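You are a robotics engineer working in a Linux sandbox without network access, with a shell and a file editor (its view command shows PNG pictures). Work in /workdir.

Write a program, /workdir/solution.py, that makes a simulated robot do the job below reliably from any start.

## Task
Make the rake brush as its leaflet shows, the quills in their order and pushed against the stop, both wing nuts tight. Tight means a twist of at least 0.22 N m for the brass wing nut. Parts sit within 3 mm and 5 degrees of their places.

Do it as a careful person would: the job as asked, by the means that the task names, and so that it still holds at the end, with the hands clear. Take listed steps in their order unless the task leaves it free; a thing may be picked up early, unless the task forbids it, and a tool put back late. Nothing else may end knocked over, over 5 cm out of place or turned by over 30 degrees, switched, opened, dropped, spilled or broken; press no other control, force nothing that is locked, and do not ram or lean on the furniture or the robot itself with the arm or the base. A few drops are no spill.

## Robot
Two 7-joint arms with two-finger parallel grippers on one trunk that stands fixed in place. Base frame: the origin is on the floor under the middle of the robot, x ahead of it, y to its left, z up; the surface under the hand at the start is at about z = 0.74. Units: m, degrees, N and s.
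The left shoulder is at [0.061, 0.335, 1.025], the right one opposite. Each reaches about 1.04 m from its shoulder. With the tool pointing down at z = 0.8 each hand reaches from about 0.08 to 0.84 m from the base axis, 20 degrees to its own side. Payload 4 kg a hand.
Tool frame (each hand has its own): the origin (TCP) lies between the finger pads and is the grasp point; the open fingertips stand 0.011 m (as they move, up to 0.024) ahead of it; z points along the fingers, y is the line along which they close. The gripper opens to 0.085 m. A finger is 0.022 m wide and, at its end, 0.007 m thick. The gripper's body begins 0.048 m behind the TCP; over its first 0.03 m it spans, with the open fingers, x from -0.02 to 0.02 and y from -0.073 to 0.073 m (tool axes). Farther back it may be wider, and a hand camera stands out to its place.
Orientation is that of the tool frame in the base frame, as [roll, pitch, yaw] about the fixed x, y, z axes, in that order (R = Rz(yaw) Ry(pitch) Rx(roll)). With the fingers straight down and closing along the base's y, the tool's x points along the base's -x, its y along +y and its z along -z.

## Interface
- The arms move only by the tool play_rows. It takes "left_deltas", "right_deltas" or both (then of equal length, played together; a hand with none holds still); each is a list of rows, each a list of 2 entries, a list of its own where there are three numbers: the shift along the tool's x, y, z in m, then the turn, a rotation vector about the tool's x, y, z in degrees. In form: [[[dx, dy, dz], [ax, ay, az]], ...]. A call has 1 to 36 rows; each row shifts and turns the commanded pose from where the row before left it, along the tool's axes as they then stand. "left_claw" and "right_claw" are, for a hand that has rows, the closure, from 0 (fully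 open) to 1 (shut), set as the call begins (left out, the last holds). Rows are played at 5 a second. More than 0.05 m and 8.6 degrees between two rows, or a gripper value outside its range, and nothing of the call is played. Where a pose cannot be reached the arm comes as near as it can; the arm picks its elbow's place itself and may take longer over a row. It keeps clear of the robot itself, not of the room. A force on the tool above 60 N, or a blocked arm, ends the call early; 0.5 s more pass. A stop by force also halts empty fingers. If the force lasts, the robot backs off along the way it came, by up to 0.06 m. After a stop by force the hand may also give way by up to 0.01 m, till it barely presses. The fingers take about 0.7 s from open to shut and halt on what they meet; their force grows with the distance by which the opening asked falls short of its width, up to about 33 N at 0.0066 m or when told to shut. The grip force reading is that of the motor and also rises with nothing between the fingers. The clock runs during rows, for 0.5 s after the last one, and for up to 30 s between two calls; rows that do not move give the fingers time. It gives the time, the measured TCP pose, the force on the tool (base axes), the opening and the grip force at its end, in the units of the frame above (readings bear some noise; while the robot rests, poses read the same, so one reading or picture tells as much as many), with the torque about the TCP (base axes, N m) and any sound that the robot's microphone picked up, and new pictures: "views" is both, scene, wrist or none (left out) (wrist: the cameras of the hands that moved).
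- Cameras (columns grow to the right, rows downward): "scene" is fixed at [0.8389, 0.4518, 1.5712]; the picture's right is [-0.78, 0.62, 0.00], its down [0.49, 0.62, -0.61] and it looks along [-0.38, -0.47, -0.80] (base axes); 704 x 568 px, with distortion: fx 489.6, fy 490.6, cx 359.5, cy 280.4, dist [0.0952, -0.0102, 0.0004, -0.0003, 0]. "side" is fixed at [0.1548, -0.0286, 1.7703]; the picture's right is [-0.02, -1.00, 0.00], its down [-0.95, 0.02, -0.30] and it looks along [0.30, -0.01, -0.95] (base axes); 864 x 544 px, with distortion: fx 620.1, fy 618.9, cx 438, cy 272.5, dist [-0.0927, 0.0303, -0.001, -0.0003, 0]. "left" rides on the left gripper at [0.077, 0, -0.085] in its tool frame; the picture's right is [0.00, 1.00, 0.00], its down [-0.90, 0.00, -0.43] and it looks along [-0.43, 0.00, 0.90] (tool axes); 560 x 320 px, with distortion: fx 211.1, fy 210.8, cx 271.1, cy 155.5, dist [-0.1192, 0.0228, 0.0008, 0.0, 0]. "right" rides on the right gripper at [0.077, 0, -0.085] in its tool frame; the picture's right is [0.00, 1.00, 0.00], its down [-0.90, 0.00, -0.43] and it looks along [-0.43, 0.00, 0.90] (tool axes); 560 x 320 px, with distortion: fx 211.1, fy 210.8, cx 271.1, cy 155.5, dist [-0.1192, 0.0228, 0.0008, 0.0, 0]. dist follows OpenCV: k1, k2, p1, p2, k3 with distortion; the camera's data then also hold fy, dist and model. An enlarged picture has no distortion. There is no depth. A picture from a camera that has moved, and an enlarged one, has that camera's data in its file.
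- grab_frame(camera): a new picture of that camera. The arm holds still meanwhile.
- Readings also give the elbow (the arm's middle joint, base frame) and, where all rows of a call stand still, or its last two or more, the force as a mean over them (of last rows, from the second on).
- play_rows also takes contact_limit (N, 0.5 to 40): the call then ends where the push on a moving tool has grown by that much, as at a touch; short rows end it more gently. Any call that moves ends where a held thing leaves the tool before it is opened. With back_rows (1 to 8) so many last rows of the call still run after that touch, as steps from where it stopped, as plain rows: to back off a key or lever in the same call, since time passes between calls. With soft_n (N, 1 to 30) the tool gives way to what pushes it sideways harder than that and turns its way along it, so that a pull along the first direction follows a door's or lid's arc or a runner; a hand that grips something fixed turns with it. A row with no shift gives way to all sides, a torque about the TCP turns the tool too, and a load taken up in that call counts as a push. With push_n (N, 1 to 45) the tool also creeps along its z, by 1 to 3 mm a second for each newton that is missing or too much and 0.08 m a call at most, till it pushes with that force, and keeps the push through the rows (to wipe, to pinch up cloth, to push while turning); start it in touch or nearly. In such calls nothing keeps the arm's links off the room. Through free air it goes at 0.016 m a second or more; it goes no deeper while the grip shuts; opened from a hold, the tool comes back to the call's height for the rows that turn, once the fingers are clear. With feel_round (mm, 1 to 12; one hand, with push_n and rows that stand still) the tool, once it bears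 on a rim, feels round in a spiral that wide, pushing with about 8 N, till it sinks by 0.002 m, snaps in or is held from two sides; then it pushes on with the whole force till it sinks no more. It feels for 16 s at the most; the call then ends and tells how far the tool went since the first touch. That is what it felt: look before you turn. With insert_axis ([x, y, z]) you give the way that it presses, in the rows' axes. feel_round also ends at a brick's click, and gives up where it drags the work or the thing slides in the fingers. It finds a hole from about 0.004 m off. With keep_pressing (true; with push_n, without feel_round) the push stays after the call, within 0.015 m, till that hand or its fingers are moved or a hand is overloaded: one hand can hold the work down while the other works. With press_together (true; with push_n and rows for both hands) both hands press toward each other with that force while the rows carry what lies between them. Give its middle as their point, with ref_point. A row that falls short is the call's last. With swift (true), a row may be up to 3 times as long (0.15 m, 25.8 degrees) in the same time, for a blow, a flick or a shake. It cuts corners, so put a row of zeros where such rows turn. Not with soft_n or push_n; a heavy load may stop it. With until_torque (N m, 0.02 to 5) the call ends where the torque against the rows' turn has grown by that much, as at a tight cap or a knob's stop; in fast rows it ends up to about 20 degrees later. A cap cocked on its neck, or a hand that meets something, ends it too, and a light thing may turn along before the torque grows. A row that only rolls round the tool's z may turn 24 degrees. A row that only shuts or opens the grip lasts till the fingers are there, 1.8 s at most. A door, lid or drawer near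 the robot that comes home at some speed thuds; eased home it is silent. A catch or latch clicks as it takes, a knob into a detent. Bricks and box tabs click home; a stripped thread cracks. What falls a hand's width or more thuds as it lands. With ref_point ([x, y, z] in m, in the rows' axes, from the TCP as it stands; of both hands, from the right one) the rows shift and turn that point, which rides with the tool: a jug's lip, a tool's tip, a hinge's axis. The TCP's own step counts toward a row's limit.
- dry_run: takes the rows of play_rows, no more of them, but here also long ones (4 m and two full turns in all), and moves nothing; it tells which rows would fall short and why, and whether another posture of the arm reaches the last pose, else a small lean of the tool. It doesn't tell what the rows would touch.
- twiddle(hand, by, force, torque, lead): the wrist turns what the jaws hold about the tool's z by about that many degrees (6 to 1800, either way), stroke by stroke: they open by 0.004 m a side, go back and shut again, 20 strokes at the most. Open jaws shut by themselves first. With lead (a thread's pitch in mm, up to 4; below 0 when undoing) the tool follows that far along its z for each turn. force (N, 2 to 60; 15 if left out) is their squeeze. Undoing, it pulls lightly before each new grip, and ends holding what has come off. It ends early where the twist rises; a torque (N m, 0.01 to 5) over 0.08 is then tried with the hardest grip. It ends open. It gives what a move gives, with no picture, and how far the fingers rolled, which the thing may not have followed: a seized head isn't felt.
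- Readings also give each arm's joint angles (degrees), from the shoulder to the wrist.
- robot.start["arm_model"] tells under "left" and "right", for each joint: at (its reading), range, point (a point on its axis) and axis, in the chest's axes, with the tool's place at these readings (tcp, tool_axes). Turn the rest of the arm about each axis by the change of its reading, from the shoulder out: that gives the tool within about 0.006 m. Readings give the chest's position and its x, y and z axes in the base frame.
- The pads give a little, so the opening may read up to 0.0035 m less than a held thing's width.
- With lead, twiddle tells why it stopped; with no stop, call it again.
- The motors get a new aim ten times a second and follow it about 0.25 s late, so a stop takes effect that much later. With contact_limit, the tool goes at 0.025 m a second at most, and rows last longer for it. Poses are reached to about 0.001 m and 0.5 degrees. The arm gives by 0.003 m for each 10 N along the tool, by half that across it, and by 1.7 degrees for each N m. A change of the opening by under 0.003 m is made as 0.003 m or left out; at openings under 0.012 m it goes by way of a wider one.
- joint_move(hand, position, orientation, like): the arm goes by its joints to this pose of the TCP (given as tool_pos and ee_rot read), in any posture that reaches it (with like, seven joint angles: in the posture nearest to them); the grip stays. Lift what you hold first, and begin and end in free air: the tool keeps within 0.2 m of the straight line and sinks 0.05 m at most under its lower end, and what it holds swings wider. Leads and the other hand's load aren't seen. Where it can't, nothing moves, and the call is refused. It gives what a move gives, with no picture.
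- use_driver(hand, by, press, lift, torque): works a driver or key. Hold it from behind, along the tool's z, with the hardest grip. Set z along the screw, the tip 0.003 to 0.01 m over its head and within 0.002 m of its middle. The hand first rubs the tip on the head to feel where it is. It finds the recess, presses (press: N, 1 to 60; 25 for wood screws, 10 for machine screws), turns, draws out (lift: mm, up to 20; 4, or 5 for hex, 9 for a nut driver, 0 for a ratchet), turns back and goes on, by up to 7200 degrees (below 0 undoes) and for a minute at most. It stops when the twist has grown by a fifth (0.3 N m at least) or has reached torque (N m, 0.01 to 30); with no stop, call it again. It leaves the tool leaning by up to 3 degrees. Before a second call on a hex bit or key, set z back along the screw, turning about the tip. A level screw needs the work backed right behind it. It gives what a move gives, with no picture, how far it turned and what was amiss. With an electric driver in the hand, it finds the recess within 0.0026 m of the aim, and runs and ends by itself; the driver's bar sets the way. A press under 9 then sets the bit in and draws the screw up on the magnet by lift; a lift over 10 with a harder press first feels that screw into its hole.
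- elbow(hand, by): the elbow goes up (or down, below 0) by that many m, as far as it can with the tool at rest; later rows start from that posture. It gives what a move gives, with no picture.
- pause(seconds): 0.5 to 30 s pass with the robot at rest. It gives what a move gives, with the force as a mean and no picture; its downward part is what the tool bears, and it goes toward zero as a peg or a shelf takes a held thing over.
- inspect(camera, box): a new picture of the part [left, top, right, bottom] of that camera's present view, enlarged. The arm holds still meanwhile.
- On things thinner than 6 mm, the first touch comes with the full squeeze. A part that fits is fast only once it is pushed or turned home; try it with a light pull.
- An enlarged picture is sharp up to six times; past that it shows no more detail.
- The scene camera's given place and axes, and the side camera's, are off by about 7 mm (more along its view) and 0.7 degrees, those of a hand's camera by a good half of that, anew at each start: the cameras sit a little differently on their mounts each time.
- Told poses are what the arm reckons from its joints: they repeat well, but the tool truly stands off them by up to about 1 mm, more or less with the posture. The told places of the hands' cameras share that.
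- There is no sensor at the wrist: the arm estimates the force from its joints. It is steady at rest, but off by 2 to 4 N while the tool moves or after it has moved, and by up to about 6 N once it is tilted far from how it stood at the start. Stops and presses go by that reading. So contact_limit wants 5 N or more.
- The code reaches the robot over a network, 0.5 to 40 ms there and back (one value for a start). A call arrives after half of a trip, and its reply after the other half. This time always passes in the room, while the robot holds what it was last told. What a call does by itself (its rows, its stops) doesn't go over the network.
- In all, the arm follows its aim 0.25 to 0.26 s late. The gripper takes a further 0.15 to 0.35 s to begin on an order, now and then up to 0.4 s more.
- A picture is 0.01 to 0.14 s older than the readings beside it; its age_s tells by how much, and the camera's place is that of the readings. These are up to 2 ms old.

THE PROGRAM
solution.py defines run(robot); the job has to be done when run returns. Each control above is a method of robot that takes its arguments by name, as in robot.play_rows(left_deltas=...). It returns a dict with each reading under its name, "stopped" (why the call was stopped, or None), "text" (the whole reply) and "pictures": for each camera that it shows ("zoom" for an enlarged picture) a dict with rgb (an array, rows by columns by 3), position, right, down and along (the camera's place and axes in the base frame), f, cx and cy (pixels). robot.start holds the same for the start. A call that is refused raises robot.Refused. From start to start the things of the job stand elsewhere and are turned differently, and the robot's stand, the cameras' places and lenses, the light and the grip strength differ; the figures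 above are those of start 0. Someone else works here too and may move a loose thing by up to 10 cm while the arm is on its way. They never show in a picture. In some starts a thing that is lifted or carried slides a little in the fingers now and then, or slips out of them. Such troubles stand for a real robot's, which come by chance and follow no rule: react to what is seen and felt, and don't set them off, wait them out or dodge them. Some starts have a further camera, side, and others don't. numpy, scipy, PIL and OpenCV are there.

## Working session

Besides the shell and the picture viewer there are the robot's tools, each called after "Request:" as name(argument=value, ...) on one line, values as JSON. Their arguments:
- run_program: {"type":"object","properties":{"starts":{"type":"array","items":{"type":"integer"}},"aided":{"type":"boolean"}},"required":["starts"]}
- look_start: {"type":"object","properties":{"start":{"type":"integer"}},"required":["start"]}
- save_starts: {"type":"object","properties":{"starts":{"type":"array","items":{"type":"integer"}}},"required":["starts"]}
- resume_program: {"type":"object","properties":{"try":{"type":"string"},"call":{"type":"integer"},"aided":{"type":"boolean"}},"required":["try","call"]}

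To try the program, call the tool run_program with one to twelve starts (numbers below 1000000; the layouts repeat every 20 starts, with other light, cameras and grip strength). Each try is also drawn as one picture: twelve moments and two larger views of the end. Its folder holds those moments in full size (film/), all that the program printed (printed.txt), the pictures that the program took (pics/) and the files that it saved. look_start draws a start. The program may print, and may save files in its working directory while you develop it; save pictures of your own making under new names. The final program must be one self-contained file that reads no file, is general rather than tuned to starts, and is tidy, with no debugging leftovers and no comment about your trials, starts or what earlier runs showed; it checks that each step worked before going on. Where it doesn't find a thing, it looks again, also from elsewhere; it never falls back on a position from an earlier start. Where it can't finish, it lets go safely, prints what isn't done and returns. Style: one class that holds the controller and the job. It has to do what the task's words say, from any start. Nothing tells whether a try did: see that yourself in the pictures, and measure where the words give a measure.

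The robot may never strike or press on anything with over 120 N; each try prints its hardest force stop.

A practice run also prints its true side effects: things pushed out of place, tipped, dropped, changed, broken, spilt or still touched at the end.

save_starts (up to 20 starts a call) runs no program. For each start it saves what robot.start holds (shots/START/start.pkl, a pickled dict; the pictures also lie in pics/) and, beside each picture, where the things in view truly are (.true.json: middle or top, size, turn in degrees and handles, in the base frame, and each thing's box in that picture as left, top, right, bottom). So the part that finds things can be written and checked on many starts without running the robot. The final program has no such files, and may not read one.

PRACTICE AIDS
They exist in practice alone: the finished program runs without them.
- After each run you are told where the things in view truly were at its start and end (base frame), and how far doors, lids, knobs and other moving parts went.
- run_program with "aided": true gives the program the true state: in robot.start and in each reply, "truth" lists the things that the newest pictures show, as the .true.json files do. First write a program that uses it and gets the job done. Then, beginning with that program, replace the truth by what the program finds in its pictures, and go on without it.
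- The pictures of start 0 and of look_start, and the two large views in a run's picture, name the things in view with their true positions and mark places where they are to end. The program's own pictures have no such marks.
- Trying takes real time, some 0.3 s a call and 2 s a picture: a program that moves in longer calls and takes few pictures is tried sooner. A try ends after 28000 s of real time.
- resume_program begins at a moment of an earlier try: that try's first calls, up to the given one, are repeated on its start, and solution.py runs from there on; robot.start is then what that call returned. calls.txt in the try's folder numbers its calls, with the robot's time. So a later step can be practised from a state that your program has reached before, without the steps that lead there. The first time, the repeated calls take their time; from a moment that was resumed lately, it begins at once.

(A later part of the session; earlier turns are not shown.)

```bash
cd /workdir && cat src/a_head.py
```

```text
"""Makes the rake brush: seven quills, the cork strip, the red clamp bar and two wing nuts.

Things are found with the hand cameras, first roughly on a plan of the table top, then exactly by
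fitting their outlines to close pictures. Every step is looked at afterwards and redone if need be.
Poses are 4 x 4 matrices in the base frame, in metres and degrees; shapes are given in millimetres.
"""
import itertools
from types import SimpleNamespace

import cv2
import numpy as np
from scipy.spatial.transform import Rotation

MM = 0.001
TABLE = 0.74
UP = np.array([0.0, 0.0, 1.0])
SIDE = {"left": 1, "right": -1}
OTHER = {"left": "right", "right": "left"}
JAW = 0.085
STILL = [[0, 0, 0], [0, 0, 0]]
TRAVEL_HEIGHT = TABLE + 0.09

PLAN_CELL = 2 * MM
PLAN_CORNER = np.array([0.16, -0.56])
PLAN_SHAPE = (370, 560)


# Poses

def wrap(angle, period=360.0):
    return (angle + period / 2) % period - period / 2


def frame(origin=(0, 0, 0), yaw=0.0, pitch=0.0):
    pose = np.eye(4)
    pose[:3, :3] = Rotation.from_euler("ZY", [yaw, pitch], degrees=True).as_matrix()
    pose[:3, 3] = origin
    return pose


def nudge(step):
    """The pose of a shift followed by a rotation vector, six numbers in all."""
    pose = np.eye(4)
    pose[:3, :3] = Rotation.from_rotvec(step[3:6], degrees=True).as_matrix()
    pose[:3, 3] = step[:3]
    return pose


def gap(start, end):
    """The step that leads from one pose to another, in the axes of the first."""
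    change = np.linalg.inv(start) @ end
    return np.r_[change[:3, 3], Rotation.from_matrix(change[:3, :3]).as_rotvec(degrees=True)]


def carry(pose, points):
    return np.asarray(points, float) @ pose[:3, :3].T + pose[:3, 3]


def placed(thing, pose):
    return [carry(pose, solid) for solid in thing.solids]


def raised(pose, height):
    return frame(height * UP) @ pose


def distance(one, other):
    """How far apart two poses are, seen from above."""
    return np.linalg.norm(one[:2, 3] - other[:2, 3])


def yaw_of(pose):
    return np.degrees(np.arctan2(-pose[0, 1], pose[1, 1]))


def lean_of(pose):
    return np.degrees(np.arcsin(pose[2, 0]))


def hand_pose(tcp, yaw, lean=0.0):
    """Fingers down. At yaw 0 the camera is on the robot's side; a lean above 0 lifts the camera."""
    return frame(tcp, yaw, lean) @ np.diag([-1.0, 1.0, -1.0, 1.0])


def tip_reach(opening):
    """How far the fingertips stand ahead of the TCP."""
    return MM * np.interp(opening / MM, [17, 26, 34, 43, 51, 68, 85], [24.2, 23.8, 23.2, 22.0, 20.8, 16.9, 11.3])


def pinch(tips, yaw, opening, lean=0.0):
    """The hand's pose that has the middle between the fingertips at tips."""
    return hand_pose(tips, yaw, lean) @ frame(-tip_reach(opening) * UP)


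def arm_vector(hand, tool):
    """From the shoulder to the wrist."""
    return tool[:3, 3] - 0.309 * tool[:3, 2] - (0.061, 0.335 * SIDE[hand], 1.025)


def strain(hand, tool, margin=0.0):
    """How far a pose lies outside the arm's reach."""
    length = np.linalg.norm(arm_vector(hand, tool))
    return max(0, 0.248 + margin - length, length + margin - 0.72)


def easy_spans(rise):
    """The least and the most level distance from the shoulder for a wrist that is so much higher. Any nearer, and the
    elbow would fold up or tip over the shoulder."""
    folded, tipped, stretched = np.sqrt(np.clip([0.28 ** 2 - rise ** 2, 0.314 ** 2 - (rise - 0.416) ** 2,
                                                 0.7 ** 2 - rise ** 2], 0, None))
    return max(folded, tipped + 0.058), stretched


def easy_yaw(hand, yaw):
    """Of yaw and its opposite, the one nearer to the middle of the wrist's range."""
    return wrap(yaw - 155 * SIDE[hand], 180) + 155 * SIDE[hand]


# Parts: each is a list of convex solids with their colours

def block(xs, ys, zs):
    return MM * np.array(list(itertools.product(xs, ys, zs)), float)


def rod(axis, *rings, at=(0, 0)):
    """A round solid along an axis, from (place, radius) pairs."""
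    angles = np.linspace(0, 2 * np.pi, 24, endpoint=False)
    circle = np.c_[np.cos(angles), np.sin(angles)]
    return MM * np.vstack([np.insert(at + radius * circle, axis, place, axis=1) for place, radius in rings])


def finger_solids(opening):
    half, tip = opening / 2 / MM, tip_reach(opening) / MM
    solids = [block((-22, 22), (-45, 45), (-80, -46))]
    for side in (-1, 1):
        solids.append(block((-12, 12), (side * (half - 0.7), side * (half + 14)), (tip - 40, tip + 1)))
        solids.append(np.vstack([block((-16, 16), (side * (half - 1), side * (half + 27)), (tip - 55, tip - 37)),
                                 block((-21, 21), (side * 5, side * 72), (-70,))]))
    return solids


def part(name, solids, colours, marks, edged, level, spread, period=360):
    """marks: the groups of solids that give it away on the plan; edged: how many solids have a sharp outline;
    level: how high its origin usually lies; spread: how far it may be off a pose from the plan (mm, degrees)."""
    return SimpleNamespace(name=name, solids=solids, colours=colours, marks=marks, edged=edged, level=level * MM,
                           spread=spread, period=period)


# Ranges of log(red / green) and log(blue / green), taken relative to the table top.
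TABLE_TINT = (-0.08, 0.24, -0.1, 0.07)
PAPER_TINT = (0.08, 0.21, 0.075, 0.18)
WOOD_TINT = (0.17, 9, -9, 9)
CORK_TINT = (0.28, 0.56, -0.52, -0.255)
RED_TINT = (0.53, 9, -0.12, 9)
CANE_TINT = (0.05, 0.235, -9, -0.02)
TWINE_TINT = (0.225, 0.42, -0.4, -0.08)
BRASS_TINT = (0.1, 0.6, -9, -0.26)
BRASS_OVER_RED_TINT = (0.1, 9, -9, -0.26)
TUFT_TINTS = {"pine": (0.5, 9, -9, -0.14), "flax": (0.19, 0.46, -9, -0.3), "iris": (-9, 0.04, -9, -0.11),
              "coconut": (0.2, 0.55, -0.16, 0.14)}

# The paddle's origin is on the table between the studs; x runs along the head and y towards the tufts.
STUDS = {"left": -100, "right": 100}
STUD_TOP = 48
BAR_TOP = 40
HEAD = block((-112, 112), (-37.3, 33.2), (0.5, 10))
HANDLE = MM * np.array([(side * x, y, z) for side in (-1, 1) for z in (3, 14.5)
                        for x, y in ((11.2, -37), (15, -141.3), (9.2, -158), (4.6, -161.7))])
STOP = block((-90, 90), (-37, -31.5), (10, 20))
TRIM = [block((-90, 90), (24, 30), (10, 18))] + [rod(2, (10, 3), (STUD_TOP, 3), at=(x, 0)) for x in STUDS.values()]
PADDLE = part("paddle", [HEAD, HANDLE, STOP] + TRIM, [WOOD_TINT] * 6,
              [[0], [1]], 3, 0, (5, 5, 0, 0, 0, 3))

# A quill's origin is the middle of its butt; x runs towards the tuft.
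QUILL_SOLIDS = [rod(0, (0, 5), (1, 6), (71.4, 6)), rod(0, (71.4, 7.3), (86.6, 7.3)), rod(0, (88, 6.5), (124, 9))]
QUILLS = {kind: part(kind + " quill", QUILL_SOLIDS, [CANE_TINT, TWINE_TINT, tint], [[0], [2]], 2, 12, (5, 5, 6, 0, 3, 4))
          for kind, tint in TUFT_TINTS.items()}
ORDER = ("pine", "flax", "iris", "coconut", "iris", "flax", "pine")

# A strip's origin is the middle of its underside.
CORK = part("cork strip", [block((-112, 112), (-11, 11), (0, 6))], [CORK_TINT], [[0]], 1, 12, (5, 5, 10, 0, 4, 3), 180)
BAR = part("red clamp bar", [block((-112, 112), (-11, 11), (0, 12))], [RED_TINT], [[0]], 1, 4, (5, 5, 10, 0, 4, 3), 180)

# What is laid on the paddle, in the leaflet's order, and where.
LAYERS = [(QUILLS[kind], frame((x * MM, -31.3 * MM, 16 * MM), 90)) for kind, x in zip(ORDER, range(-78, 79, 26))]
LAYERS += [(CORK, frame(22 * MM * UP)), (BAR, frame(28 * MM * UP))]

# A nut's origin is the middle of its base, with the wings along y. It stands upright, lies on its hub with the bore
# along x, is tilted further and rests on its wing tips, or stands on its wings.
WING = ((6, 2), (12, 4.2), (17, 11.2), (16.4, 17), (11.2, 18), (6, 10))
NUT_SOLIDS = [rod(2, (0, 6.6), (0.4, 7), (9.6, 7), (10, 6.6))] + [
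    MM * np.array([(x, side * y, z) for x in (-1.5, 1.5) for y, z in WING]) for side in (-1, 1)]
NUT_OVER_BAR = part("wing nut", NUT_SOLIDS, [BRASS_OVER_RED_TINT] * 3, [], 3, 0, (0.3, 0.3, 4, 0, 0, 15))
NUT_SPAN = 34 * MM
PITCH = 1.0
NUT_DOWN = BAR_TOP + 2.8
# The nuts must be tight to 0.22 N m. The arm's torque reading is only good to about 0.3 N m, so it must show more.
TIGHT_READING = 0.7


def loose_nut(name, pitch, level, x, height, leans, wing):
    """A nut on the table, with the holds to take it by. The first is on both wing tips, with the fingertips at x and
    height (mm) and with the hand's leans at taking and at setting down. The others only get it out of a tight spot:
    off the middle, or across one wing, which is given as (y, thickness)."""
    nut = part(name, [carry(frame(pitch=pitch), solid) for solid in NUT_SOLIDS], [BRASS_TINT] * 3, [[0, 1, 2]], 3, level,
               (4, 4, 0, 8 * (pitch == 90), 0, 10), 360 if pitch % 180 else 180)
    ways = [(0, x, 0, NUT_SPAN, leans)]
    ways += [(90, x, side * wing[0], wing[1] * MM, (0, 0)) for side in (-1, 1)]
    ways += [(0, x + side * 7, 0, NUT_SPAN, (0, 0)) for side in (-1, 1)]
    nut.holds = [SimpleNamespace(turn=turn, point=(x * MM, y * MM, 0), height=height * MM, width=width, leans=leans,
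                                 opening=width + 12 * MM) for turn, x, y, width, leans in ways]
    return nut


NUT = loose_nut("wing nut", 0, 0, 0, 7, (0, 0), (20, 4))
LOOSE_NUTS = [NUT, loose_nut("lying wing nut", 90, 7, 11, 1.6, (-10, 57), (7, 20)),
              loose_nut("tilted wing nut", 123, 11.1, 6, 1.6, (-10, 15), (7, 20)),
              loose_nut("upturned wing nut", 180, 18, 0, 1.6, (-10, 57), (20, 4))]


def nut_grasp(hand, nut, pose, hold=None):
    hold = hold or nut.holds[0]
    yaw = yaw_of(pose) + 180 + hold.turn
    if nut.period == 180 or hold is not nut.holds[0]:
        yaw = easy_yaw(hand, yaw)
    return pinch((*carry(pose, hold.point)[:2], TABLE + hold.height), yaw, hold.width, hold.leans[0])


def quill_grasp(pose, along=43.5 * MM):
    return pinch(carry(pose, (along, 0, -3.5 * MM)), yaw_of(pose) + 180, 12 * MM)


def strip_grasp(hand, strip, pose, along=0.0):
    yaw = easy_yaw(hand, yaw_of(pose))
    ahead = along * np.sign(pose[:3, 0] @ frame(yaw=yaw)[:3, 0])
    return pinch(carry(pose, (ahead, 0, (1 if strip is CORK else 3) * MM)), yaw, 22 * MM)


# Pictures

def camera_pose(picture):
    pose = np.eye(4)
    axes = np.stack([picture["right"], picture["down"], picture["along"]], 1)
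    pose[:3, :3] = Rotation.from_matrix(axes).as_matrix()
    pose[:3, 3] = picture["position"]
    return pose


def project(view, points):
    local = (np.asarray(points) - view.pose[:3, 3]) @ view.pose[:3, :3]
    return view.f * local[..., :2] / np.maximum(local[..., 2:], 1e-3) + view.centre


def sample(image, pixels):
    pixels = pixels.astype(np.float32)
    return cv2.remap(image, pixels[..., 0], pixels[..., 1], cv2.INTER_LINEAR)


def fill(shape, outlines, grow=0):
    """A mask of the convex hulls of some sets of pixels, grown by so many pixels."""
    mask = np.zeros(shape[:2], np.uint8)
    for pixels in outlines:
        cv2.fillConvexPoly(mask, cv2.convexHull(np.round(16 * pixels.clip(-1e4, 1e4)).astype(np.int32)), 1, shift=4)
    return cv2.dilate(mask, cv2.getStructuringElement(cv2.MORPH_ELLIPSE, (2 * grow + 1, 2 * grow + 1))) > 0


def chroma(rgb):
    light = np.log(cv2.GaussianBlur(rgb.astype(np.float32), (0, 0), 0.6) + 4)
    return light[..., ::2] - light[..., 1:2]


def table_chroma(rgb):
    values = chroma(rgb).reshape(-1, 2)
    rough = np.median(values[values.sum(1) < np.percentile(values.sum(1), 35)], axis=0)
    return np.median(values[np.linalg.norm(values - rough, axis=1) < 0.08], axis=0)


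def tint_of(rgb, table):
    """Each pixel's hue relative to the table. Wood and brass that glare are given their hue back."""
    tint = chroma(rgb) - table
    tint[..., 0] = np.where(rgb[..., 0] >= 250, np.maximum(tint[..., 0], 0.32), tint[..., 0])
    tint[..., 1] = np.where(rgb[..., 1] >= 246, np.minimum(tint[..., 1], -0.4), tint[..., 1])
    return tint


def likeness(tint, colour):
    """1 well inside a colour's range, 0 well outside."""
    red, blue = tint[..., 0], tint[..., 1]
    depth = np.minimum.reduce([red - colour[0], colour[1] - red, blue - colour[2], colour[3] - blue])
    return np.clip(0.5 + depth / 0.08, 0, 1)


def unhidden(view, hidden=()):
    """1 where neither the fingers nor the hidden solids are in the picture."""
    solids = [carry(view.tool, solid) for solid in finger_solids(view.opening)] + list(hidden)
    return 1 - fill(view.tint.shape, [project(view, solid) for solid in solids], 1).astype(np.float32)


def outline(view, thing, pose):
    """Points along the thing's outline, in its own frame, with their outward normals in the picture and their solids."""
    hulls, points, normals, owners = [], [], [], []
    for i, solid in enumerate(thing.solids):
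        pixels = project(view, carry(pose, solid))
        order = cv2.convexHull(pixels.astype(np.float32), returnPoints=False).ravel()
        sides = np.roll(pixels[order], -1, 0) - pixels[order]
        lengths = np.maximum(np.linalg.norm(sides, axis=1), 1e-9)
        outward = sides[:, ::-1] * (1, -1) / lengths[:, None]
        hulls.append((pixels[order], outward))
        if i < thing.edged:
            run = np.r_[0, np.cumsum(lengths)]
            at = np.arange(2, run[-1], max(4, run[-1] / 600))
            k = np.searchsorted(run, at) - 1
            share = ((at - run[k]) / lengths[k])[:, None]
            points.append(solid[order[k]] * (1 - share) + solid[np.roll(order, -1)[k]] * share)
            normals.append(outward[k])
            owners.append(np.full(len(k), i))
    points, normals, owners = np.vstack(points), np.vstack(normals), np.concatenate(owners)
    beside = project(view, carry(pose, points)) + 2 * normals
    keep = np.ones(len(points), bool)
    for i, (corners, outward) in enumerate(hulls):
        covers = np.array([j < i or (j > i and thing.colours[j] == thing.colours[i]) for j in range(thing.edged)])
        keep &= ~covers[owners] | (((beside[:, None] - corners) * outward).sum(2).max(1) > 0.5)
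    return points[keep], normals[keep], owners[keep]


def find_edges(view, thing, pose, reach, clear):
    """Where the picture shows the thing's outline, within reach (mm) of where pose puts it."""
    points, normals, owners = outline(view, thing, pose)
    pixels = project(view, carry(pose, points))
    if not len(points):
        return SimpleNamespace(points=points, normals=normals, pixels=pixels, shown=0, scale=1.0)
    scale = MM * view.f / np.linalg.norm(carry(pose, points.mean(0)) - view.pose[:3, 3])
    span = max(int(reach * scale), 2)
    offsets = np.arange(-span - 3, span + 4)
    lines = pixels[:, None] + offsets[:, None] * normals[:, None]
    usable = cv2.erode(sample(clear, lines), np.ones((1, 7), np.uint8)) > 0.99
    tints = sample(view.tint, lines)
    inside = likeness(tints, np.array(thing.colours, np.float32)[owners].T[..., None])
    drop = cv2.filter2D(inside, -1, np.array([[1, 2, 2, 0, -2, -2, -1]]) / 5) * usable
    best = 3 + (drop * (1 - 0.3 * (offsets / span) ** 2))[:, 3:-3].argmax(1)
    each = np.arange(len(points))
    found = usable[:, span + 3] & (drop[each, best] > 0.3)
    across = sample(view.rgb, lines)[each[:, None], best[:, None] + np.arange(-3, 4)] + 1.0
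    beyond = across[:, -1:] / np.linalg.norm(across[:, -1:], axis=2, keepdims=True)
    foreign = across - beyond * (across * beyond).sum(2, keepdims=True)
    filled = (foreign * foreign[:, :1]).sum(2) / ((foreign[:, :1] ** 2).sum(2) + 1e-9)
    edge = pixels + (offsets[best] - 3.5 + filled.clip(0, 1).sum(1))[:, None] * normals
    return SimpleNamespace(points=points[found], normals=normals[found], pixels=edge[found],
                           shown=usable[:, span + 3].sum(), scale=scale)


def align(views, thing, place, count, reaches, hidden=()):
    """Finds the count numbers, each of the order of 1, for which place(numbers) puts the thing's outline on its
    edges in the views. Returns them and, for each view, the share of the outline that is matched."""
    def errors(numbers):
        pose = place(numbers)
        return [((project(view, carry(pose, e.points)) - e.pixels) * e.normals).sum(1) for view, e in zip(views, edges)]

    numbers = np.zeros(count)
    clear = [unhidden(view, hidden) for view in views]
    for reach in reaches:
        pose = place(numbers)
        edges = [find_edges(view, thing, pose, reach, mask) for view, mask in zip(views, clear)]
        slack = np.concatenate([np.full(len(e.points), max(0.7, reach * e.scale / 3)) for e in edges])
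        for _ in range(4):
            now = np.concatenate(errors(numbers))
            slopes = np.stack([np.concatenate(errors(numbers + step)) - now for step in 1e-3 * np.eye(count)]) / 1e-3
            weighted = slopes * 0.25 / (1 + (now / slack) ** 2)
            numbers = numbers - np.linalg.solve(weighted @ slopes.T + np.eye(count), weighted @ now + numbers)
    return numbers, [(np.abs(error) < max(1.5, 0.6 * e.scale)).sum() / max(e.shown, 30)
                     for error, e in zip(errors(numbers), edges)]


def fit(views, thing, guess, spread=None, hidden=(), reaches=(6, 4, 2, 1.2)):
    """The thing's pose near guess, and how well the worst of the views bears it out (0 to 1)."""
    spread = np.array(spread or thing.spread) * (MM, MM, MM, 1, 1, 1)
    numbers, shares = align(views, thing, lambda numbers: guess @ nudge(numbers * spread), 6, reaches, hidden)
    return guess @ nudge(numbers * spread), min(shares)


def tuft_kind(view, pose):
    """The kind of quill whose colour the tuft of the quill at pose has."""
    tints = view.tint[fill(view.tint.shape, [project(view, carry(pose, rod(0, (92, 4), (115, 4))))])]
    return max(TUFT_TINTS, key=lambda kind: likeness(tints, TUFT_TINTS[kind]).sum())


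def fit_mount(views, paddle):
    """How a camera truly sits on its mount, from several views of the paddle; also the paddle and the match."""
    def place(numbers):
        for view in views:
            view.pose = view.told @ nudge(numbers[:6] * spread[:6])
        return paddle @ frame((*(numbers * spread)[6:8], 0), numbers[8] * spread[8])

    spread = np.array([5 * MM, 5 * MM, 5 * MM, 0.6, 0.6, 0.6, 10 * MM, 10 * MM, 5])
    numbers, shares = align(views, PADDLE, place, 9, (12, 8, 4, 2, 1.2, 1.2))
    return nudge(numbers[:6] * spread[:6]), place(numbers), min(shares)


# The plan: the table top's tint as seen from straight above, NaN where it has not been seen

def cells(points):
    """Column and row on the plan."""
    return ((np.asarray(points)[..., :2] - PLAN_CORNER) / PLAN_CELL)[..., ::-1]


def draw_plan(plan, views):
    """Enters some views on the plan, taking each cell from the one that looks down on it most steeply."""
    ground = PLAN_CORNER + PLAN_CELL * np.moveaxis(np.indices(PLAN_SHAPE), 0, -1)
    points = np.dstack([ground, np.full(PLAN_SHAPE, TABLE + 13 * MM)])
    best = np.full(PLAN_SHAPE, 0.65)
    for view in views:
        pixels = project(view, points)
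        rays = view.pose[:3, 3] - points
        steepness = rays[..., 2] / np.linalg.norm(rays, axis=2) * (sample(unhidden(view), pixels) > 0.99)
        plan[steepness > best] = sample(view.tint, pixels)[steepness > best]
        best = np.maximum(best, steepness)


def match(plan, thing, near=None):
    """The places on the plan, or on the part of it near a pose, that look like the thing: (score, pose), best first."""
    radius = int(np.linalg.norm(np.vstack(thing.solids)[:, :2], axis=1).max() / PLAN_CELL) + 6
    size = (2 * radius + 1,) * 2
    low, high = np.zeros(2, int), PLAN_SHAPE
    if near is not None:
        middle = cells(near[:3, 3])[::-1].astype(int)
        low, high = (middle - radius - 10).clip(0), middle + radius + 10
    window = plan[low[0]:high[0], low[1]:high[1]]
    layers = [np.nan_to_num(2 * likeness(window, thing.colours[mark[0]]) - 1) for mark in thing.marks]
    best, heading = np.zeros(window.shape[:2], np.float32), np.zeros(window.shape[:2])
    for yaw in range(0, thing.period, 4 if radius > 30 else 10):
        shapes = [carry(frame(yaw=yaw), solid)[:, 1::-1] / PLAN_CELL + radius for solid in thing.solids]
        score = 1.0
        for mark, layer in zip(thing.marks, layers):
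            inside = fill(size, [shapes[i] for i in mark])
            around = fill(size, [shapes[i] for i in mark], 4) & ~fill(size, shapes, 1)
            kernel = (inside / inside.sum() - around / around.sum()) / 2
            score = np.minimum(score, cv2.filter2D(layer, -1, kernel, borderType=cv2.BORDER_CONSTANT))
        heading[score > best] = yaw
        best = np.maximum(best, score)
    peaks = np.argwhere((best > 0.3) & (best == cv2.dilate(best, np.ones((15, 15), np.uint8))))
    found = [(best[i, j], frame((*(PLAN_CORNER + PLAN_CELL * (low + (i, j))), TABLE + thing.level), heading[i, j]))
             for i, j in peaks]
    if near is not None:
        found = [(score, pose) for score, pose in found if distance(pose, near) < 20 * MM]
    return sorted(found, key=lambda item: -item[0])


def erase(plan, solids):
    plan[fill(PLAN_SHAPE, [cells(solid) for solid in solids], 2)] = 0


def clutter(plan, pose):
    """How much of a small ring around a pose is not bare table."""
    ring = carry(pose, rod(2, (0, 28)))
    return 1 - np.nan_to_num(likeness(sample(plan, cells(ring)[None]), TABLE_TINT)).mean()


def free_room(plan, ignored=(), to_edge=True):
    """For each cell of the plan, the distance to the nearest thing on the table or to its edge. Stains do not count."""
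    taken = (np.nan_to_num(likeness(plan, TABLE_TINT)) < 0.5) & ~fill(PLAN_SHAPE, [cells(solid) for solid in ignored], 2)
    _, patches = cv2.connectedComponents(cv2.medianBlur(taken.astype(np.uint8), 3))
    brass = np.bincount(patches.ravel(), (likeness(plan, BRASS_TINT) > 0.5).ravel())
    solid = (np.bincount(patches.ravel()) > 80) | (brass > 8)
    solid[patches[0, 0]] = to_edge
    return PLAN_CELL * cv2.distanceTransform(((patches == 0) | ~solid[patches]).astype(np.uint8), cv2.DIST_L2, 3)


def room_at(room, points):
    return sample(room, cells(points))


def grid(xs, ys, step=8):
    """Points all over a rectangle given in millimetres."""
    counts = [int(abs(high - low) / step) + 2 for low, high in (xs, ys)]
    return block(np.linspace(*xs, counts[0]), np.linspace(*ys, counts[1]), (0,))


def crowding(room, grasp, opening):
    """How much of the ground under the open fingers is taken, or nearly so (0 to 1)."""
    half = opening / 2 / MM
    fingers = np.vstack([grid((-11, 11), (side * half, side * (half + 13)), 4) for side in (-1, 1)])
    return (1 - room_at(room, carry(grasp, fingers + tip_reach(opening) * UP)[None]) / (4 * MM)).clip(0).mean()


def leaflet_front(plan, paddle):
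    """The x from which on the leaflet's stand may be in the way. It is the large pale patch beyond the paddle."""
    paper = (likeness(plan, PAPER_TINT) > 0.5).astype(np.uint8)
    paper[:int(cells(paddle[:3, 3])[1])] = 0
    patches = cv2.connectedComponentsWithStats(cv2.morphologyEx(paper, cv2.MORPH_OPEN, np.ones((3, 3))))[2][1:]
    large = patches[patches[:, cv2.CC_STAT_AREA] > 500]
    return PLAN_CORNER[0] + PLAN_CELL * large[:, cv2.CC_STAT_TOP].min(initial=PLAN_SHAPE[0])


PADDLE_GROUND = np.vstack([grid((-112, 112), (-37, 33)), grid((-15, 15), (-162, -37))])
WORK_GROUND = np.vstack([grid((-88, 88), (33, 102)), grid((-28, 28), (-140, -110))])


def work_place(room, paddle):
    """Where the paddle should lie: with room for the tufts, in easy reach of both arms, and little moved."""
    shifts = grid((-200, 200), (-200, 200), 10)
    shifts -= shifts[np.linalg.norm(shifts, axis=1).argmin()]
    origins = paddle[:3, 3] + shifts
    stretch = np.max([np.linalg.norm(origins[:, :2] - (0.061, 0.335 * SIDE[hand]), axis=1) - reach
                      for hand, reach in (("left", 0.66), ("right", 0.63))], axis=0)
    options = []
    for turn in range(-180, 180, 5):
        turned = frame(yaw=yaw_of(paddle) + turn)
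        own, work = (room_at(room, origins[:, None] + carry(turned, ground)).min(1)
                     for ground in (PADDLE_GROUND, WORK_GROUND))
        moved = np.linalg.norm(shifts, axis=1) / 0.1 + abs(turn) / 90
        costs = (moved + 2 * (moved > 0) + (stretch.clip(0) / 0.015) ** 2 + ((0.43 - origins[:, 0]).clip(0) / 0.02) ** 2
                 + (max(0, abs(wrap(yaw_of(turned) + 90)) - 15) / 14) ** 2
                 + ((0.018 - own).clip(0) / 0.007) ** 2 + ((0.024 - work).clip(0) / 0.008) ** 2
                 + 1000 * (np.minimum(own, work) < 3 * MM))
        options.append((costs.min(), frame(origins[costs.argmin()]) @ turned))
    return min(options, key=lambda option: option[0])[1]


def nut_place(room, paddle, hand, nut, lean):
    """The hand's pose for setting a nut down: on a free spot that both arms reach, and clear of the brush."""
    options = []
    spots = carry(paddle, grid((-60 * SIDE[hand], -280 * SIDE[hand]), (-240, 40), 15))
    for spot, free in zip(spots, room_at(room, spots[None])[0]):
        reach = sum(strain(each, hand_pose(spot, 0), 0.06) for each in SIDE)
        for yaw in (60, 80, 100, 120):
            pose = hand_pose(spot, yaw * SIDE[hand], lean)
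            body = carry(np.linalg.inv(paddle) @ pose, block((0,), (-75, 0, 75), (-40, -90, -140, -190))) / MM
            over_brush = (np.abs(body[:, 0]) < 125) & (np.abs(body[:, 1] - 35) < 70)
            options.append((np.linalg.norm(spot - nut[:3, 3]) + 30 * max(0, 0.05 - free) + over_brush.sum()
                            + 30 * (reach + strain(hand, raised(pose, 0.05), 0.05)), pose))
    return min(options, key=lambda option: option[0])[1]
```

```bash
cd /workdir && sed -n 1,330p src/b_job.py
```

```text
class RakeBrushMaker:
    """Drives both arms through the leaflet's steps. A step that has not worked raises RuntimeError and is redone."""

    def __init__(self, robot):
        self.robot = robot
        self.readings = robot.start
        self.aim = {hand: self.tool(hand) for hand in SIDE}
        self.lens = {hand: robot.start["pictures"][hand] for hand in SIDE}
        self.mount = {hand: np.linalg.inv(self.tool(hand)) @ camera_pose(self.lens[hand]) for hand in SIDE}
        self.mount_error = {hand: np.eye(4) for hand in SIDE}
        self.calibrated = set()
        self.table_hue = {}
        self.plan = np.full((*PLAN_SHAPE, 2), np.nan, np.float32)
        self.at_home = set()
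        self.loads = {}
        self.paddle = None
        self.work_place = None
        self.leaflet_front = 1.0
        self.seated = {}
        self.nut_levels = {}
        self.tight = set()
        self.retries = 0
        self.missed_grips = 0

    # Moving

    def tool(self, hand):
        pose = np.eye(4)
        pose[:3, :3] = Rotation.from_euler("xyz", self.readings[hand + "_ee_rot"], degrees=True).as_matrix()
        pose[:3, 3] = self.readings[hand + "_tool_pos"]
        return pose

    def opening(self, hand):
        return self.readings[hand + "_opening"]

    def turn_to(self, hand, goal):
        """The turn about the vertical that leads to goal and keeps the last joint off its limits."""
        bearings = [np.degrees(np.arctan2(*arm_vector(hand, pose)[1::-1])) for pose in (self.aim[hand], goal)]

        def cost(turn):
            wrist = self.readings[hand + "_joint angles"][6] - SIDE[hand] * (turn - bearings[1] + bearings[0])
            return abs(turn) + 20 * max(0, abs(wrist) - 150)

        short = wrap(yaw_of(goal) - yaw_of(self.aim[hand]))
        return min((short, short - 360, short + 360), key=cost)

    def rows(self, hand, goals, step):
        rows, last, yaw = [], self.aim[hand], yaw_of(self.aim[hand])
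        for goal in goals:
            start = np.r_[last[:3, 3], yaw, lean_of(last)]
            turn = wrap(yaw_of(goal) - yaw)
            yaw = yaw + turn if abs(turn) < 20 else yaw_of(self.aim[hand]) + self.turn_to(hand, goal)
            way = np.r_[goal[:3, 3], yaw, lean_of(goal)] - start
            count = int(np.ceil(max(np.linalg.norm(way[:3]) / step, np.linalg.norm(way[3:]) / 8) - 1e-6))
            for i in range(1, count + 1):
                at = start + way * i / count
                pose = hand_pose(at[:3], *at[3:])
                row = gap(last, pose)
                rows.append([row[:3].tolist(), row[3:].tolist()])
                last = pose
        return rows

    def play(self, hand, rows, opening=None, **options):
        """Plays any number of rows and follows the commanded pose. Returns why the robot stopped, if it did."""
        self.at_home.discard(hand)
        if opening is not None:
            options[hand + "_claw"] = float(np.clip(1 - opening / JAW, 0, 1))
        for first in range(0, len(rows), 36):
            self.readings = self.robot.play_rows(**{hand + "_deltas": rows[first:first + 36]}, **options)
            for shift, turn in rows[first:first + 36]:
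                self.aim[hand] = self.aim[hand] @ nudge(np.r_[shift, turn])
            miss = gap(self.aim[hand], self.tool(hand))
            astray = np.linalg.norm(miss[:3]) > 1.5 * MM or np.linalg.norm(miss[3:]) > 0.5
            self.aim[hand] = self.aim[hand] @ nudge(miss * (1.0 if self.readings["stopped"] or astray else 0.3))
            if self.readings["stopped"]:
                break
        return self.readings["stopped"]

    def move(self, hand, *goals, step=0.04, slack=4 * MM, **options):
        for way in (goals, goals[-1:]):
            stopped = self.play(hand, self.rows(hand, way, step) + [STILL], **options)
            if stopped:
                raise RuntimeError(stopped)
            if np.linalg.norm(gap(goals[-1], self.tool(hand))[:3]) < slack:
                return
        raise RuntimeError(f"the {hand} hand fell short of its aim")

    def hop(self, hand, goal, height=TRAVEL_HEIGHT, **options):
        """Goes to goal over everything on the table, keeping the hand and its load short of the leaflet's stand."""
        self.go_home(OTHER[hand])
        limit = self.leaflet_front - (self.loads[hand].radius if hand in self.loads else 0.04)
        above = [raised(pose, max(0, height - pose[2, 3])) for pose in (self.aim[hand], goal)]
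        drawn_back = [frame((min(0, limit - pose[0, 3]), 0, 0)) @ pose for pose in above]
        self.move(hand, above[0], *drawn_back, above[1], goal, **options)

    def roll(self, hand, angle, pace, **options):
        """Turns the hand about its own axis by pace degrees a row: clockwise from above for an angle above 0."""
        count = max(1, int(np.ceil(abs(angle) / pace)))
        return self.play(hand, [[[0, 0, 0], [0, 0, angle / count]]] * count, **options)

    def touch_down(self, hand, goal):
        """Lowers the hand towards goal till what it holds bears on something."""
        self.play(hand, self.rows(hand, [goal], 2 * MM), contact_limit=6)

    def set_opening(self, hand, opening):
        self.play(hand, [STILL], opening=opening)

    def go_home(self, hand):
        """Parks an arm at its side, always in the same posture. An arm that holds something stays."""
        if hand in self.at_home or hand in self.loads:
            return
        if self.aim[hand][2, 3] < 0.9:
            upright = hand_pose((*self.aim[hand][:2, 3], 0.9), yaw_of(self.aim[hand]))
            self.move(hand, raised(self.aim[hand], 20 * MM), upright, slack=0.05)
        self.readings = self.robot.joint_move(hand=hand, position=[0.46, 0.48 * SIDE[hand], 0.96],
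                                              orientation=[180, 0, -60 * SIDE[hand]], like=[-30, 20, -15, 98, 5, 62, 80])
        self.aim[hand] = self.tool(hand)
        if self.readings["stopped"]:
            raise RuntimeError(self.readings["stopped"])
        self.at_home.add(hand)

    # Looking

    def look(self, hand, point, width):
        """An enlarged picture around a point, taking in about the given width there."""
        lens = self.lens[hand]
        size = np.array(lens["rgb"].shape[1::-1])
        local = carry(np.linalg.inv(self.tool(hand) @ self.mount[hand] @ self.mount_error[hand]), point)
        optics = np.array([[lens["f"], 0, lens["cx"]], [0, lens["f"], lens["cy"]], [0, 0, 1]])
        middle = cv2.projectPoints(local[None], np.zeros(3), np.zeros(3), optics, np.array(lens["dist"]))[0].ravel()
        half = size / 2 * np.clip(lens["f"] * width / local[2] / size[0], 1 / 6, 1)
        middle = np.clip(middle, half, size - half)
        box = [int(round(edge)) for edge in (*(middle - half), *(middle + half))]
        picture = self.robot.inspect(camera=hand, box=box)["pictures"]["zoom"]
        if hand not in self.table_hue:
            self.table_hue[hand] = table_chroma(picture["rgb"])
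        told = camera_pose(picture)
        return SimpleNamespace(hand=hand, rgb=picture["rgb"], tint=tint_of(picture["rgb"], self.table_hue[hand]), told=told,
                               pose=told @ self.mount_error[hand], f=picture["f"], tool=self.tool(hand),
                               centre=np.array([picture["cx"], picture["cy"]]), opening=self.opening(hand))

    def look_down(self, hand, point, height, yaw, width, aside=0.0, opening=JAW):
        """A picture of a point from above, or from as near to there as the arm reaches."""
        pose = hand_pose(point, yaw, 10)
        pose[:3, 3] += height * UP + aside * pose[:3, 1] - pose[:3, :3] @ self.mount[hand][:3, 3]
        arm = arm_vector(hand, pose)
        span = np.linalg.norm(arm[:2])
        pose[:2, 3] += arm[:2] / span * (np.clip(span, *easy_spans(arm[2])) - span)
        self.hop(hand, pose, opening=opening, slack=0.05)
        return self.look(hand, point, width)

    def survey(self):
        views = [self.look_down(hand, (x, 0.17 * SIDE[hand], TABLE), 0.4 - 0.03 * (self.retries % 3), 180, 0.66)
                 for hand in SIDE for x in (0.42, 0.66)]
        draw_plan(self.plan, views)
        return views

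    def calibrate(self, hand):
        """Finds how the hand's camera sits on its mount by looking at the paddle from several sides."""
        middle = carry(self.paddle, (0, -0.02, 0.01))
        views = [self.look_down(hand, middle, height, yaw * SIDE[hand], 0.36, aside)
                 for height, yaw, aside in ((0.28, 90, 0), (0.2, 180, 0.09), (0.2, 180, -0.09), (0.2, 270, 0))]
        error, paddle, share = fit_mount(views, self.paddle)
        if share < 0.6:
            raise RuntimeError("the views of the paddle do not agree")
        self.mount_error[hand], self.paddle = error, paddle
        self.calibrated.add(hand)

    def cargo(self, paddle, layers=None):
        """The solids of what is on the paddle, or of some of its layers."""
        solids = [solid for layer in (self.seated if layers is None else layers)
                  for solid in placed(LAYERS[layer][0], paddle @ LAYERS[layer][1])]
        return solids + [carry(paddle, rod(2, (38, 19), (65, 19), at=(STUDS[hand], 0))) for hand in self.nut_levels]

    def fit_paddle(self, view, hidden=()):
        paddle, share = fit([view], PADDLE, self.paddle, hidden=self.cargo(self.paddle) + list(hidden))
        if share < 0.55:
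            raise RuntimeError("the paddle is not where it was")
        self.paddle = paddle

    def find_paddle(self, views):
        guesses = [pose for _, pose in match(self.plan, PADDLE)[:3]] + [self.paddle] * (self.paddle is not None)
        fits = [fit([min(views, key=lambda view: distance(view.pose, guess))], PADDLE, guess, (10, 10, 5, 0, 0, 5),
                    self.cargo(guess), (12, 8, 4, 3)) for guess in guesses]
        pose, share = max(fits, key=lambda item: item[1], default=(None, 0))
        if share < 0.45:
            raise RuntimeError("the paddle is not to be seen")
        self.paddle = frame((*pose[:2, 3], TABLE), yaw_of(pose))

    def look_at_paddle(self, hand):
        view = self.look_down(hand, carry(self.paddle, (0, 0.01, 0.012)), 0.2, yaw_of(self.paddle) - 90, 0.3)
        draw_plan(self.plan, [view])
        self.fit_paddle(view)
        return view

    def in_place(self, view, layer):
        """Whether a picture shows a layer in its place: a quill in its slot and at the stop, a strip down on the studs."""
        thing, place = LAYERS[layer]
        above = [other for other in self.seated if other > layer and other >= len(ORDER)]
        if thing is CORK and above:
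            return True
        is_quill = layer < len(ORDER)
        pose, share = fit([view], thing, self.paddle @ place, (4, 2, 0, 0, 0, 2) if is_quill else (4, 4, 4, 0, 3, 2),
                          self.cargo(self.paddle, above))
        limits = ((2.2 if above else 1.4, 2, 1, 1, 1, 3) if is_quill else (2.5, 2.5, 6, 1, 2.5, 2))
        return share > 0.5 and (np.abs(gap(self.paddle @ place, pose) / (MM, MM, MM, 1, 1, 1)) < limits).all()

    def take_stock(self, hand):
        """Looks at the paddle and strikes off what is not in its place. Returns the names of that."""
        view = self.look_at_paddle(hand)
        amiss = []
        for layer in sorted(self.seated, reverse=True):
            if not self.in_place(view, layer):
                amiss.append(self.seated.pop(layer).thing.name)
        return amiss

    def look_at_stud(self, hand):
        """Looks at the stud on the hand's side and notes how far down its nut is. Returns the nut's pose, or None."""
        stud = frame((STUDS[hand] * MM, 0, 42.5 * MM))
        self.hop(hand, hand_pose(carry(self.paddle @ stud, 55 * MM * UP), yaw_of(self.paddle) - 90), opening=46 * MM,
                 slack=0.01)
        view = self.look(hand, (self.paddle @ stud)[:3, 3], 0.26)
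        self.nut_levels[hand] = STUD_TOP
        self.fit_paddle(view)
        pose, share = max((fit([view], NUT_OVER_BAR, self.paddle @ stud @ frame(yaw=yaw)) for yaw in range(0, 180, 30)),
                          key=lambda item: item[1])
        self.nut_levels[hand] = (pose[2, 3] - TABLE) / MM
        if share > 0.55:
            return pose
        del self.nut_levels[hand]
        return None

    def hands_from(self, hand):
        """Both hands in the order of choice: the given one first, unless that has failed twice."""
        return (hand, OTHER[hand])[::(-1) ** (self.retries // 2)]

    def find(self, hands, shapes, near, grasp_of):
        """Looks closely at the likely places on the plan, the nearest first, till one shows the thing in one of its
        shapes. Returns that shape, its pose and the view, which is from the first of the hands that reaches it."""
        def hand_for(shape, pose):
            return min(hands, key=lambda hand: strain(hand, grasp_of(hand, shape, pose), 0.025 * small))

        small = shapes[0] is NUT
        plan = self.plan.copy()
        erase(plan, self.cargo(self.paddle, [layer for layer in self.seated if small or LAYERS[layer][0] is shapes[0]]))
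        found = [(distance(pose, near) + 10 * max(0, 0.55 - score) + 0.5 * small * clutter(plan, pose), shape, pose)
                 for shape in shapes for score, pose in match(plan, shape)]
        for _ in range(4 + self.retries):
            if not found:
                break
            _, shape, guess = min(found, key=lambda item: item[0])
            found = [item for item in found if distance(item[2], guess) > 20 * MM]
            corners = np.vstack(shape.solids)
            length = np.ptp(corners, axis=0).max()
            hand = hand_for(shape, guess)
            view = self.look_down(hand, carry(guess, (corners.min(0) + corners.max(0)) / 2), max(0.19, 1.2 * length),
                                  yaw_of(grasp_of(hand, shape, guess)), 0.07 + 1.9 * length,
                                  aside=0.06 * SIDE[hand] * (-1) ** self.retries)
            draw_plan(self.plan, [view])
            fits = [(shape, *fit([view], shape, pose)) for shape in shapes for _, pose in match(self.plan, shape, guess)[:2]]
            shape, pose, share = max(fits, key=lambda item: item[2], default=(None, None, 0))
            if share > 0.55 and (shape.solids is not QUILL_SOLIDS or shape is QUILLS[tuft_kind(view, pose)]):
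                if hand_for(shape, pose) == hand:
                    return shape, pose, view
                hands, found = [OTHER[hand]], [(0, shape, pose)]
        raise RuntimeError(f"the {shapes[0].name} is not to be seen")

    # Handling

    def approach(self, thing, pose, view, grasp, opening, width):
        """Goes to just above grasp and returns the thing's pose, measured from there and in the earlier view."""
        self.hop(view.hand, raised(grasp, 35 * MM), opening=opening)
        close = self.look(view.hand, carry(grasp, (0 if width < 0.2 else 0.03, 0, 0.024)), width)
        pose, share = fit([view, close], thing, pose, spread=np.maximum(thing.spread, (0, 0, 5, 0, 0, 0)).tolist())
        if share < 0.5:
            raise RuntimeError(f"the {thing.name} is not where it was")
        return pose

    def take(self, hand, thing, pose, grasp, width, opening):
        """Goes down to grasp and shuts on a thing of the given width (None: any), which opening lets go again."""
        self.missed_grips += 1
        self.move(hand, raised(grasp, 25 * MM), grasp, step=0.01, contact_limit=12)
        self.set_opening(hand, 0)
        tool = self.tool(hand)
        radius = np.linalg.norm(np.vstack(placed(thing, pose))[:, :2] - tool[:2, 3], axis=1).max()
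        self.loads[hand] = SimpleNamespace(thing=thing, hand=hand, grip=np.linalg.inv(tool) @ pose, origin=tool,
                                           width=width, opening=opening, radius=max(radius, 0.04))
        erase(self.plan, placed(thing, pose))
        if not self.holds(hand):
            raise RuntimeError(f"the {thing.name} is not well between the fingers")
        self.missed_grips = 0

    def holds(self, hand):
        opening = self.opening(hand)
        return opening > 1 * MM and -4.5 * MM < opening - (self.loads[hand].width or opening) < 2 * MM

    def release(self, hand):
        """Opens and lifts the hand. Returns what it held."""
        self.set_opening(hand, self.loads[hand].opening)
        load = self.loads.pop(hand)
        self.move(hand, raised(self.aim[hand], 30 * MM), step=0.02, slack=0.02)
        return load

    def put_back(self, hand):
        """Frees a hand, first setting down a loose thing that it still holds where it was taken."""
        load = self.loads[hand]
        origin, load.origin = load.origin, None
        if origin is not None and self.opening(hand) > 1 * MM and np.abs(gap(origin, self.tool(hand))[:3]).max() > 3 * MM:
            self.hop(hand, raised(origin, 20 * MM), step=0.03, slack=0.01)
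            self.touch_down(hand, origin)
        load.opening = max(load.opening, min(JAW, self.opening(hand) + 4 * MM))
        self.release(hand)

    def line_up(self, hand, place, spread, point, width):
        """From one picture of the load and the paddle, the hand's pose that has the load at a place on the paddle."""
        load = self.loads[hand]
        view = self.look(hand, point, width)
        pose, share = fit([view], load.thing, view.tool @ load.grip, spread)
        if share < (0.3 if load.thing.solids is QUILL_SOLIDS else 0.5) or not self.holds(hand):
            raise RuntimeError(f"the {load.thing.name} has shifted in the hand")
        load.grip = np.linalg.inv(view.tool) @ pose
        self.fit_paddle(view, placed(load.thing, pose))
        return self.paddle @ place @ np.linalg.inv(load.grip)

    def leave_in_place(self, hand, layer):
        self.seated[layer] = self.release(hand)
        amiss = self.take_stock(hand)
        if amiss:
```

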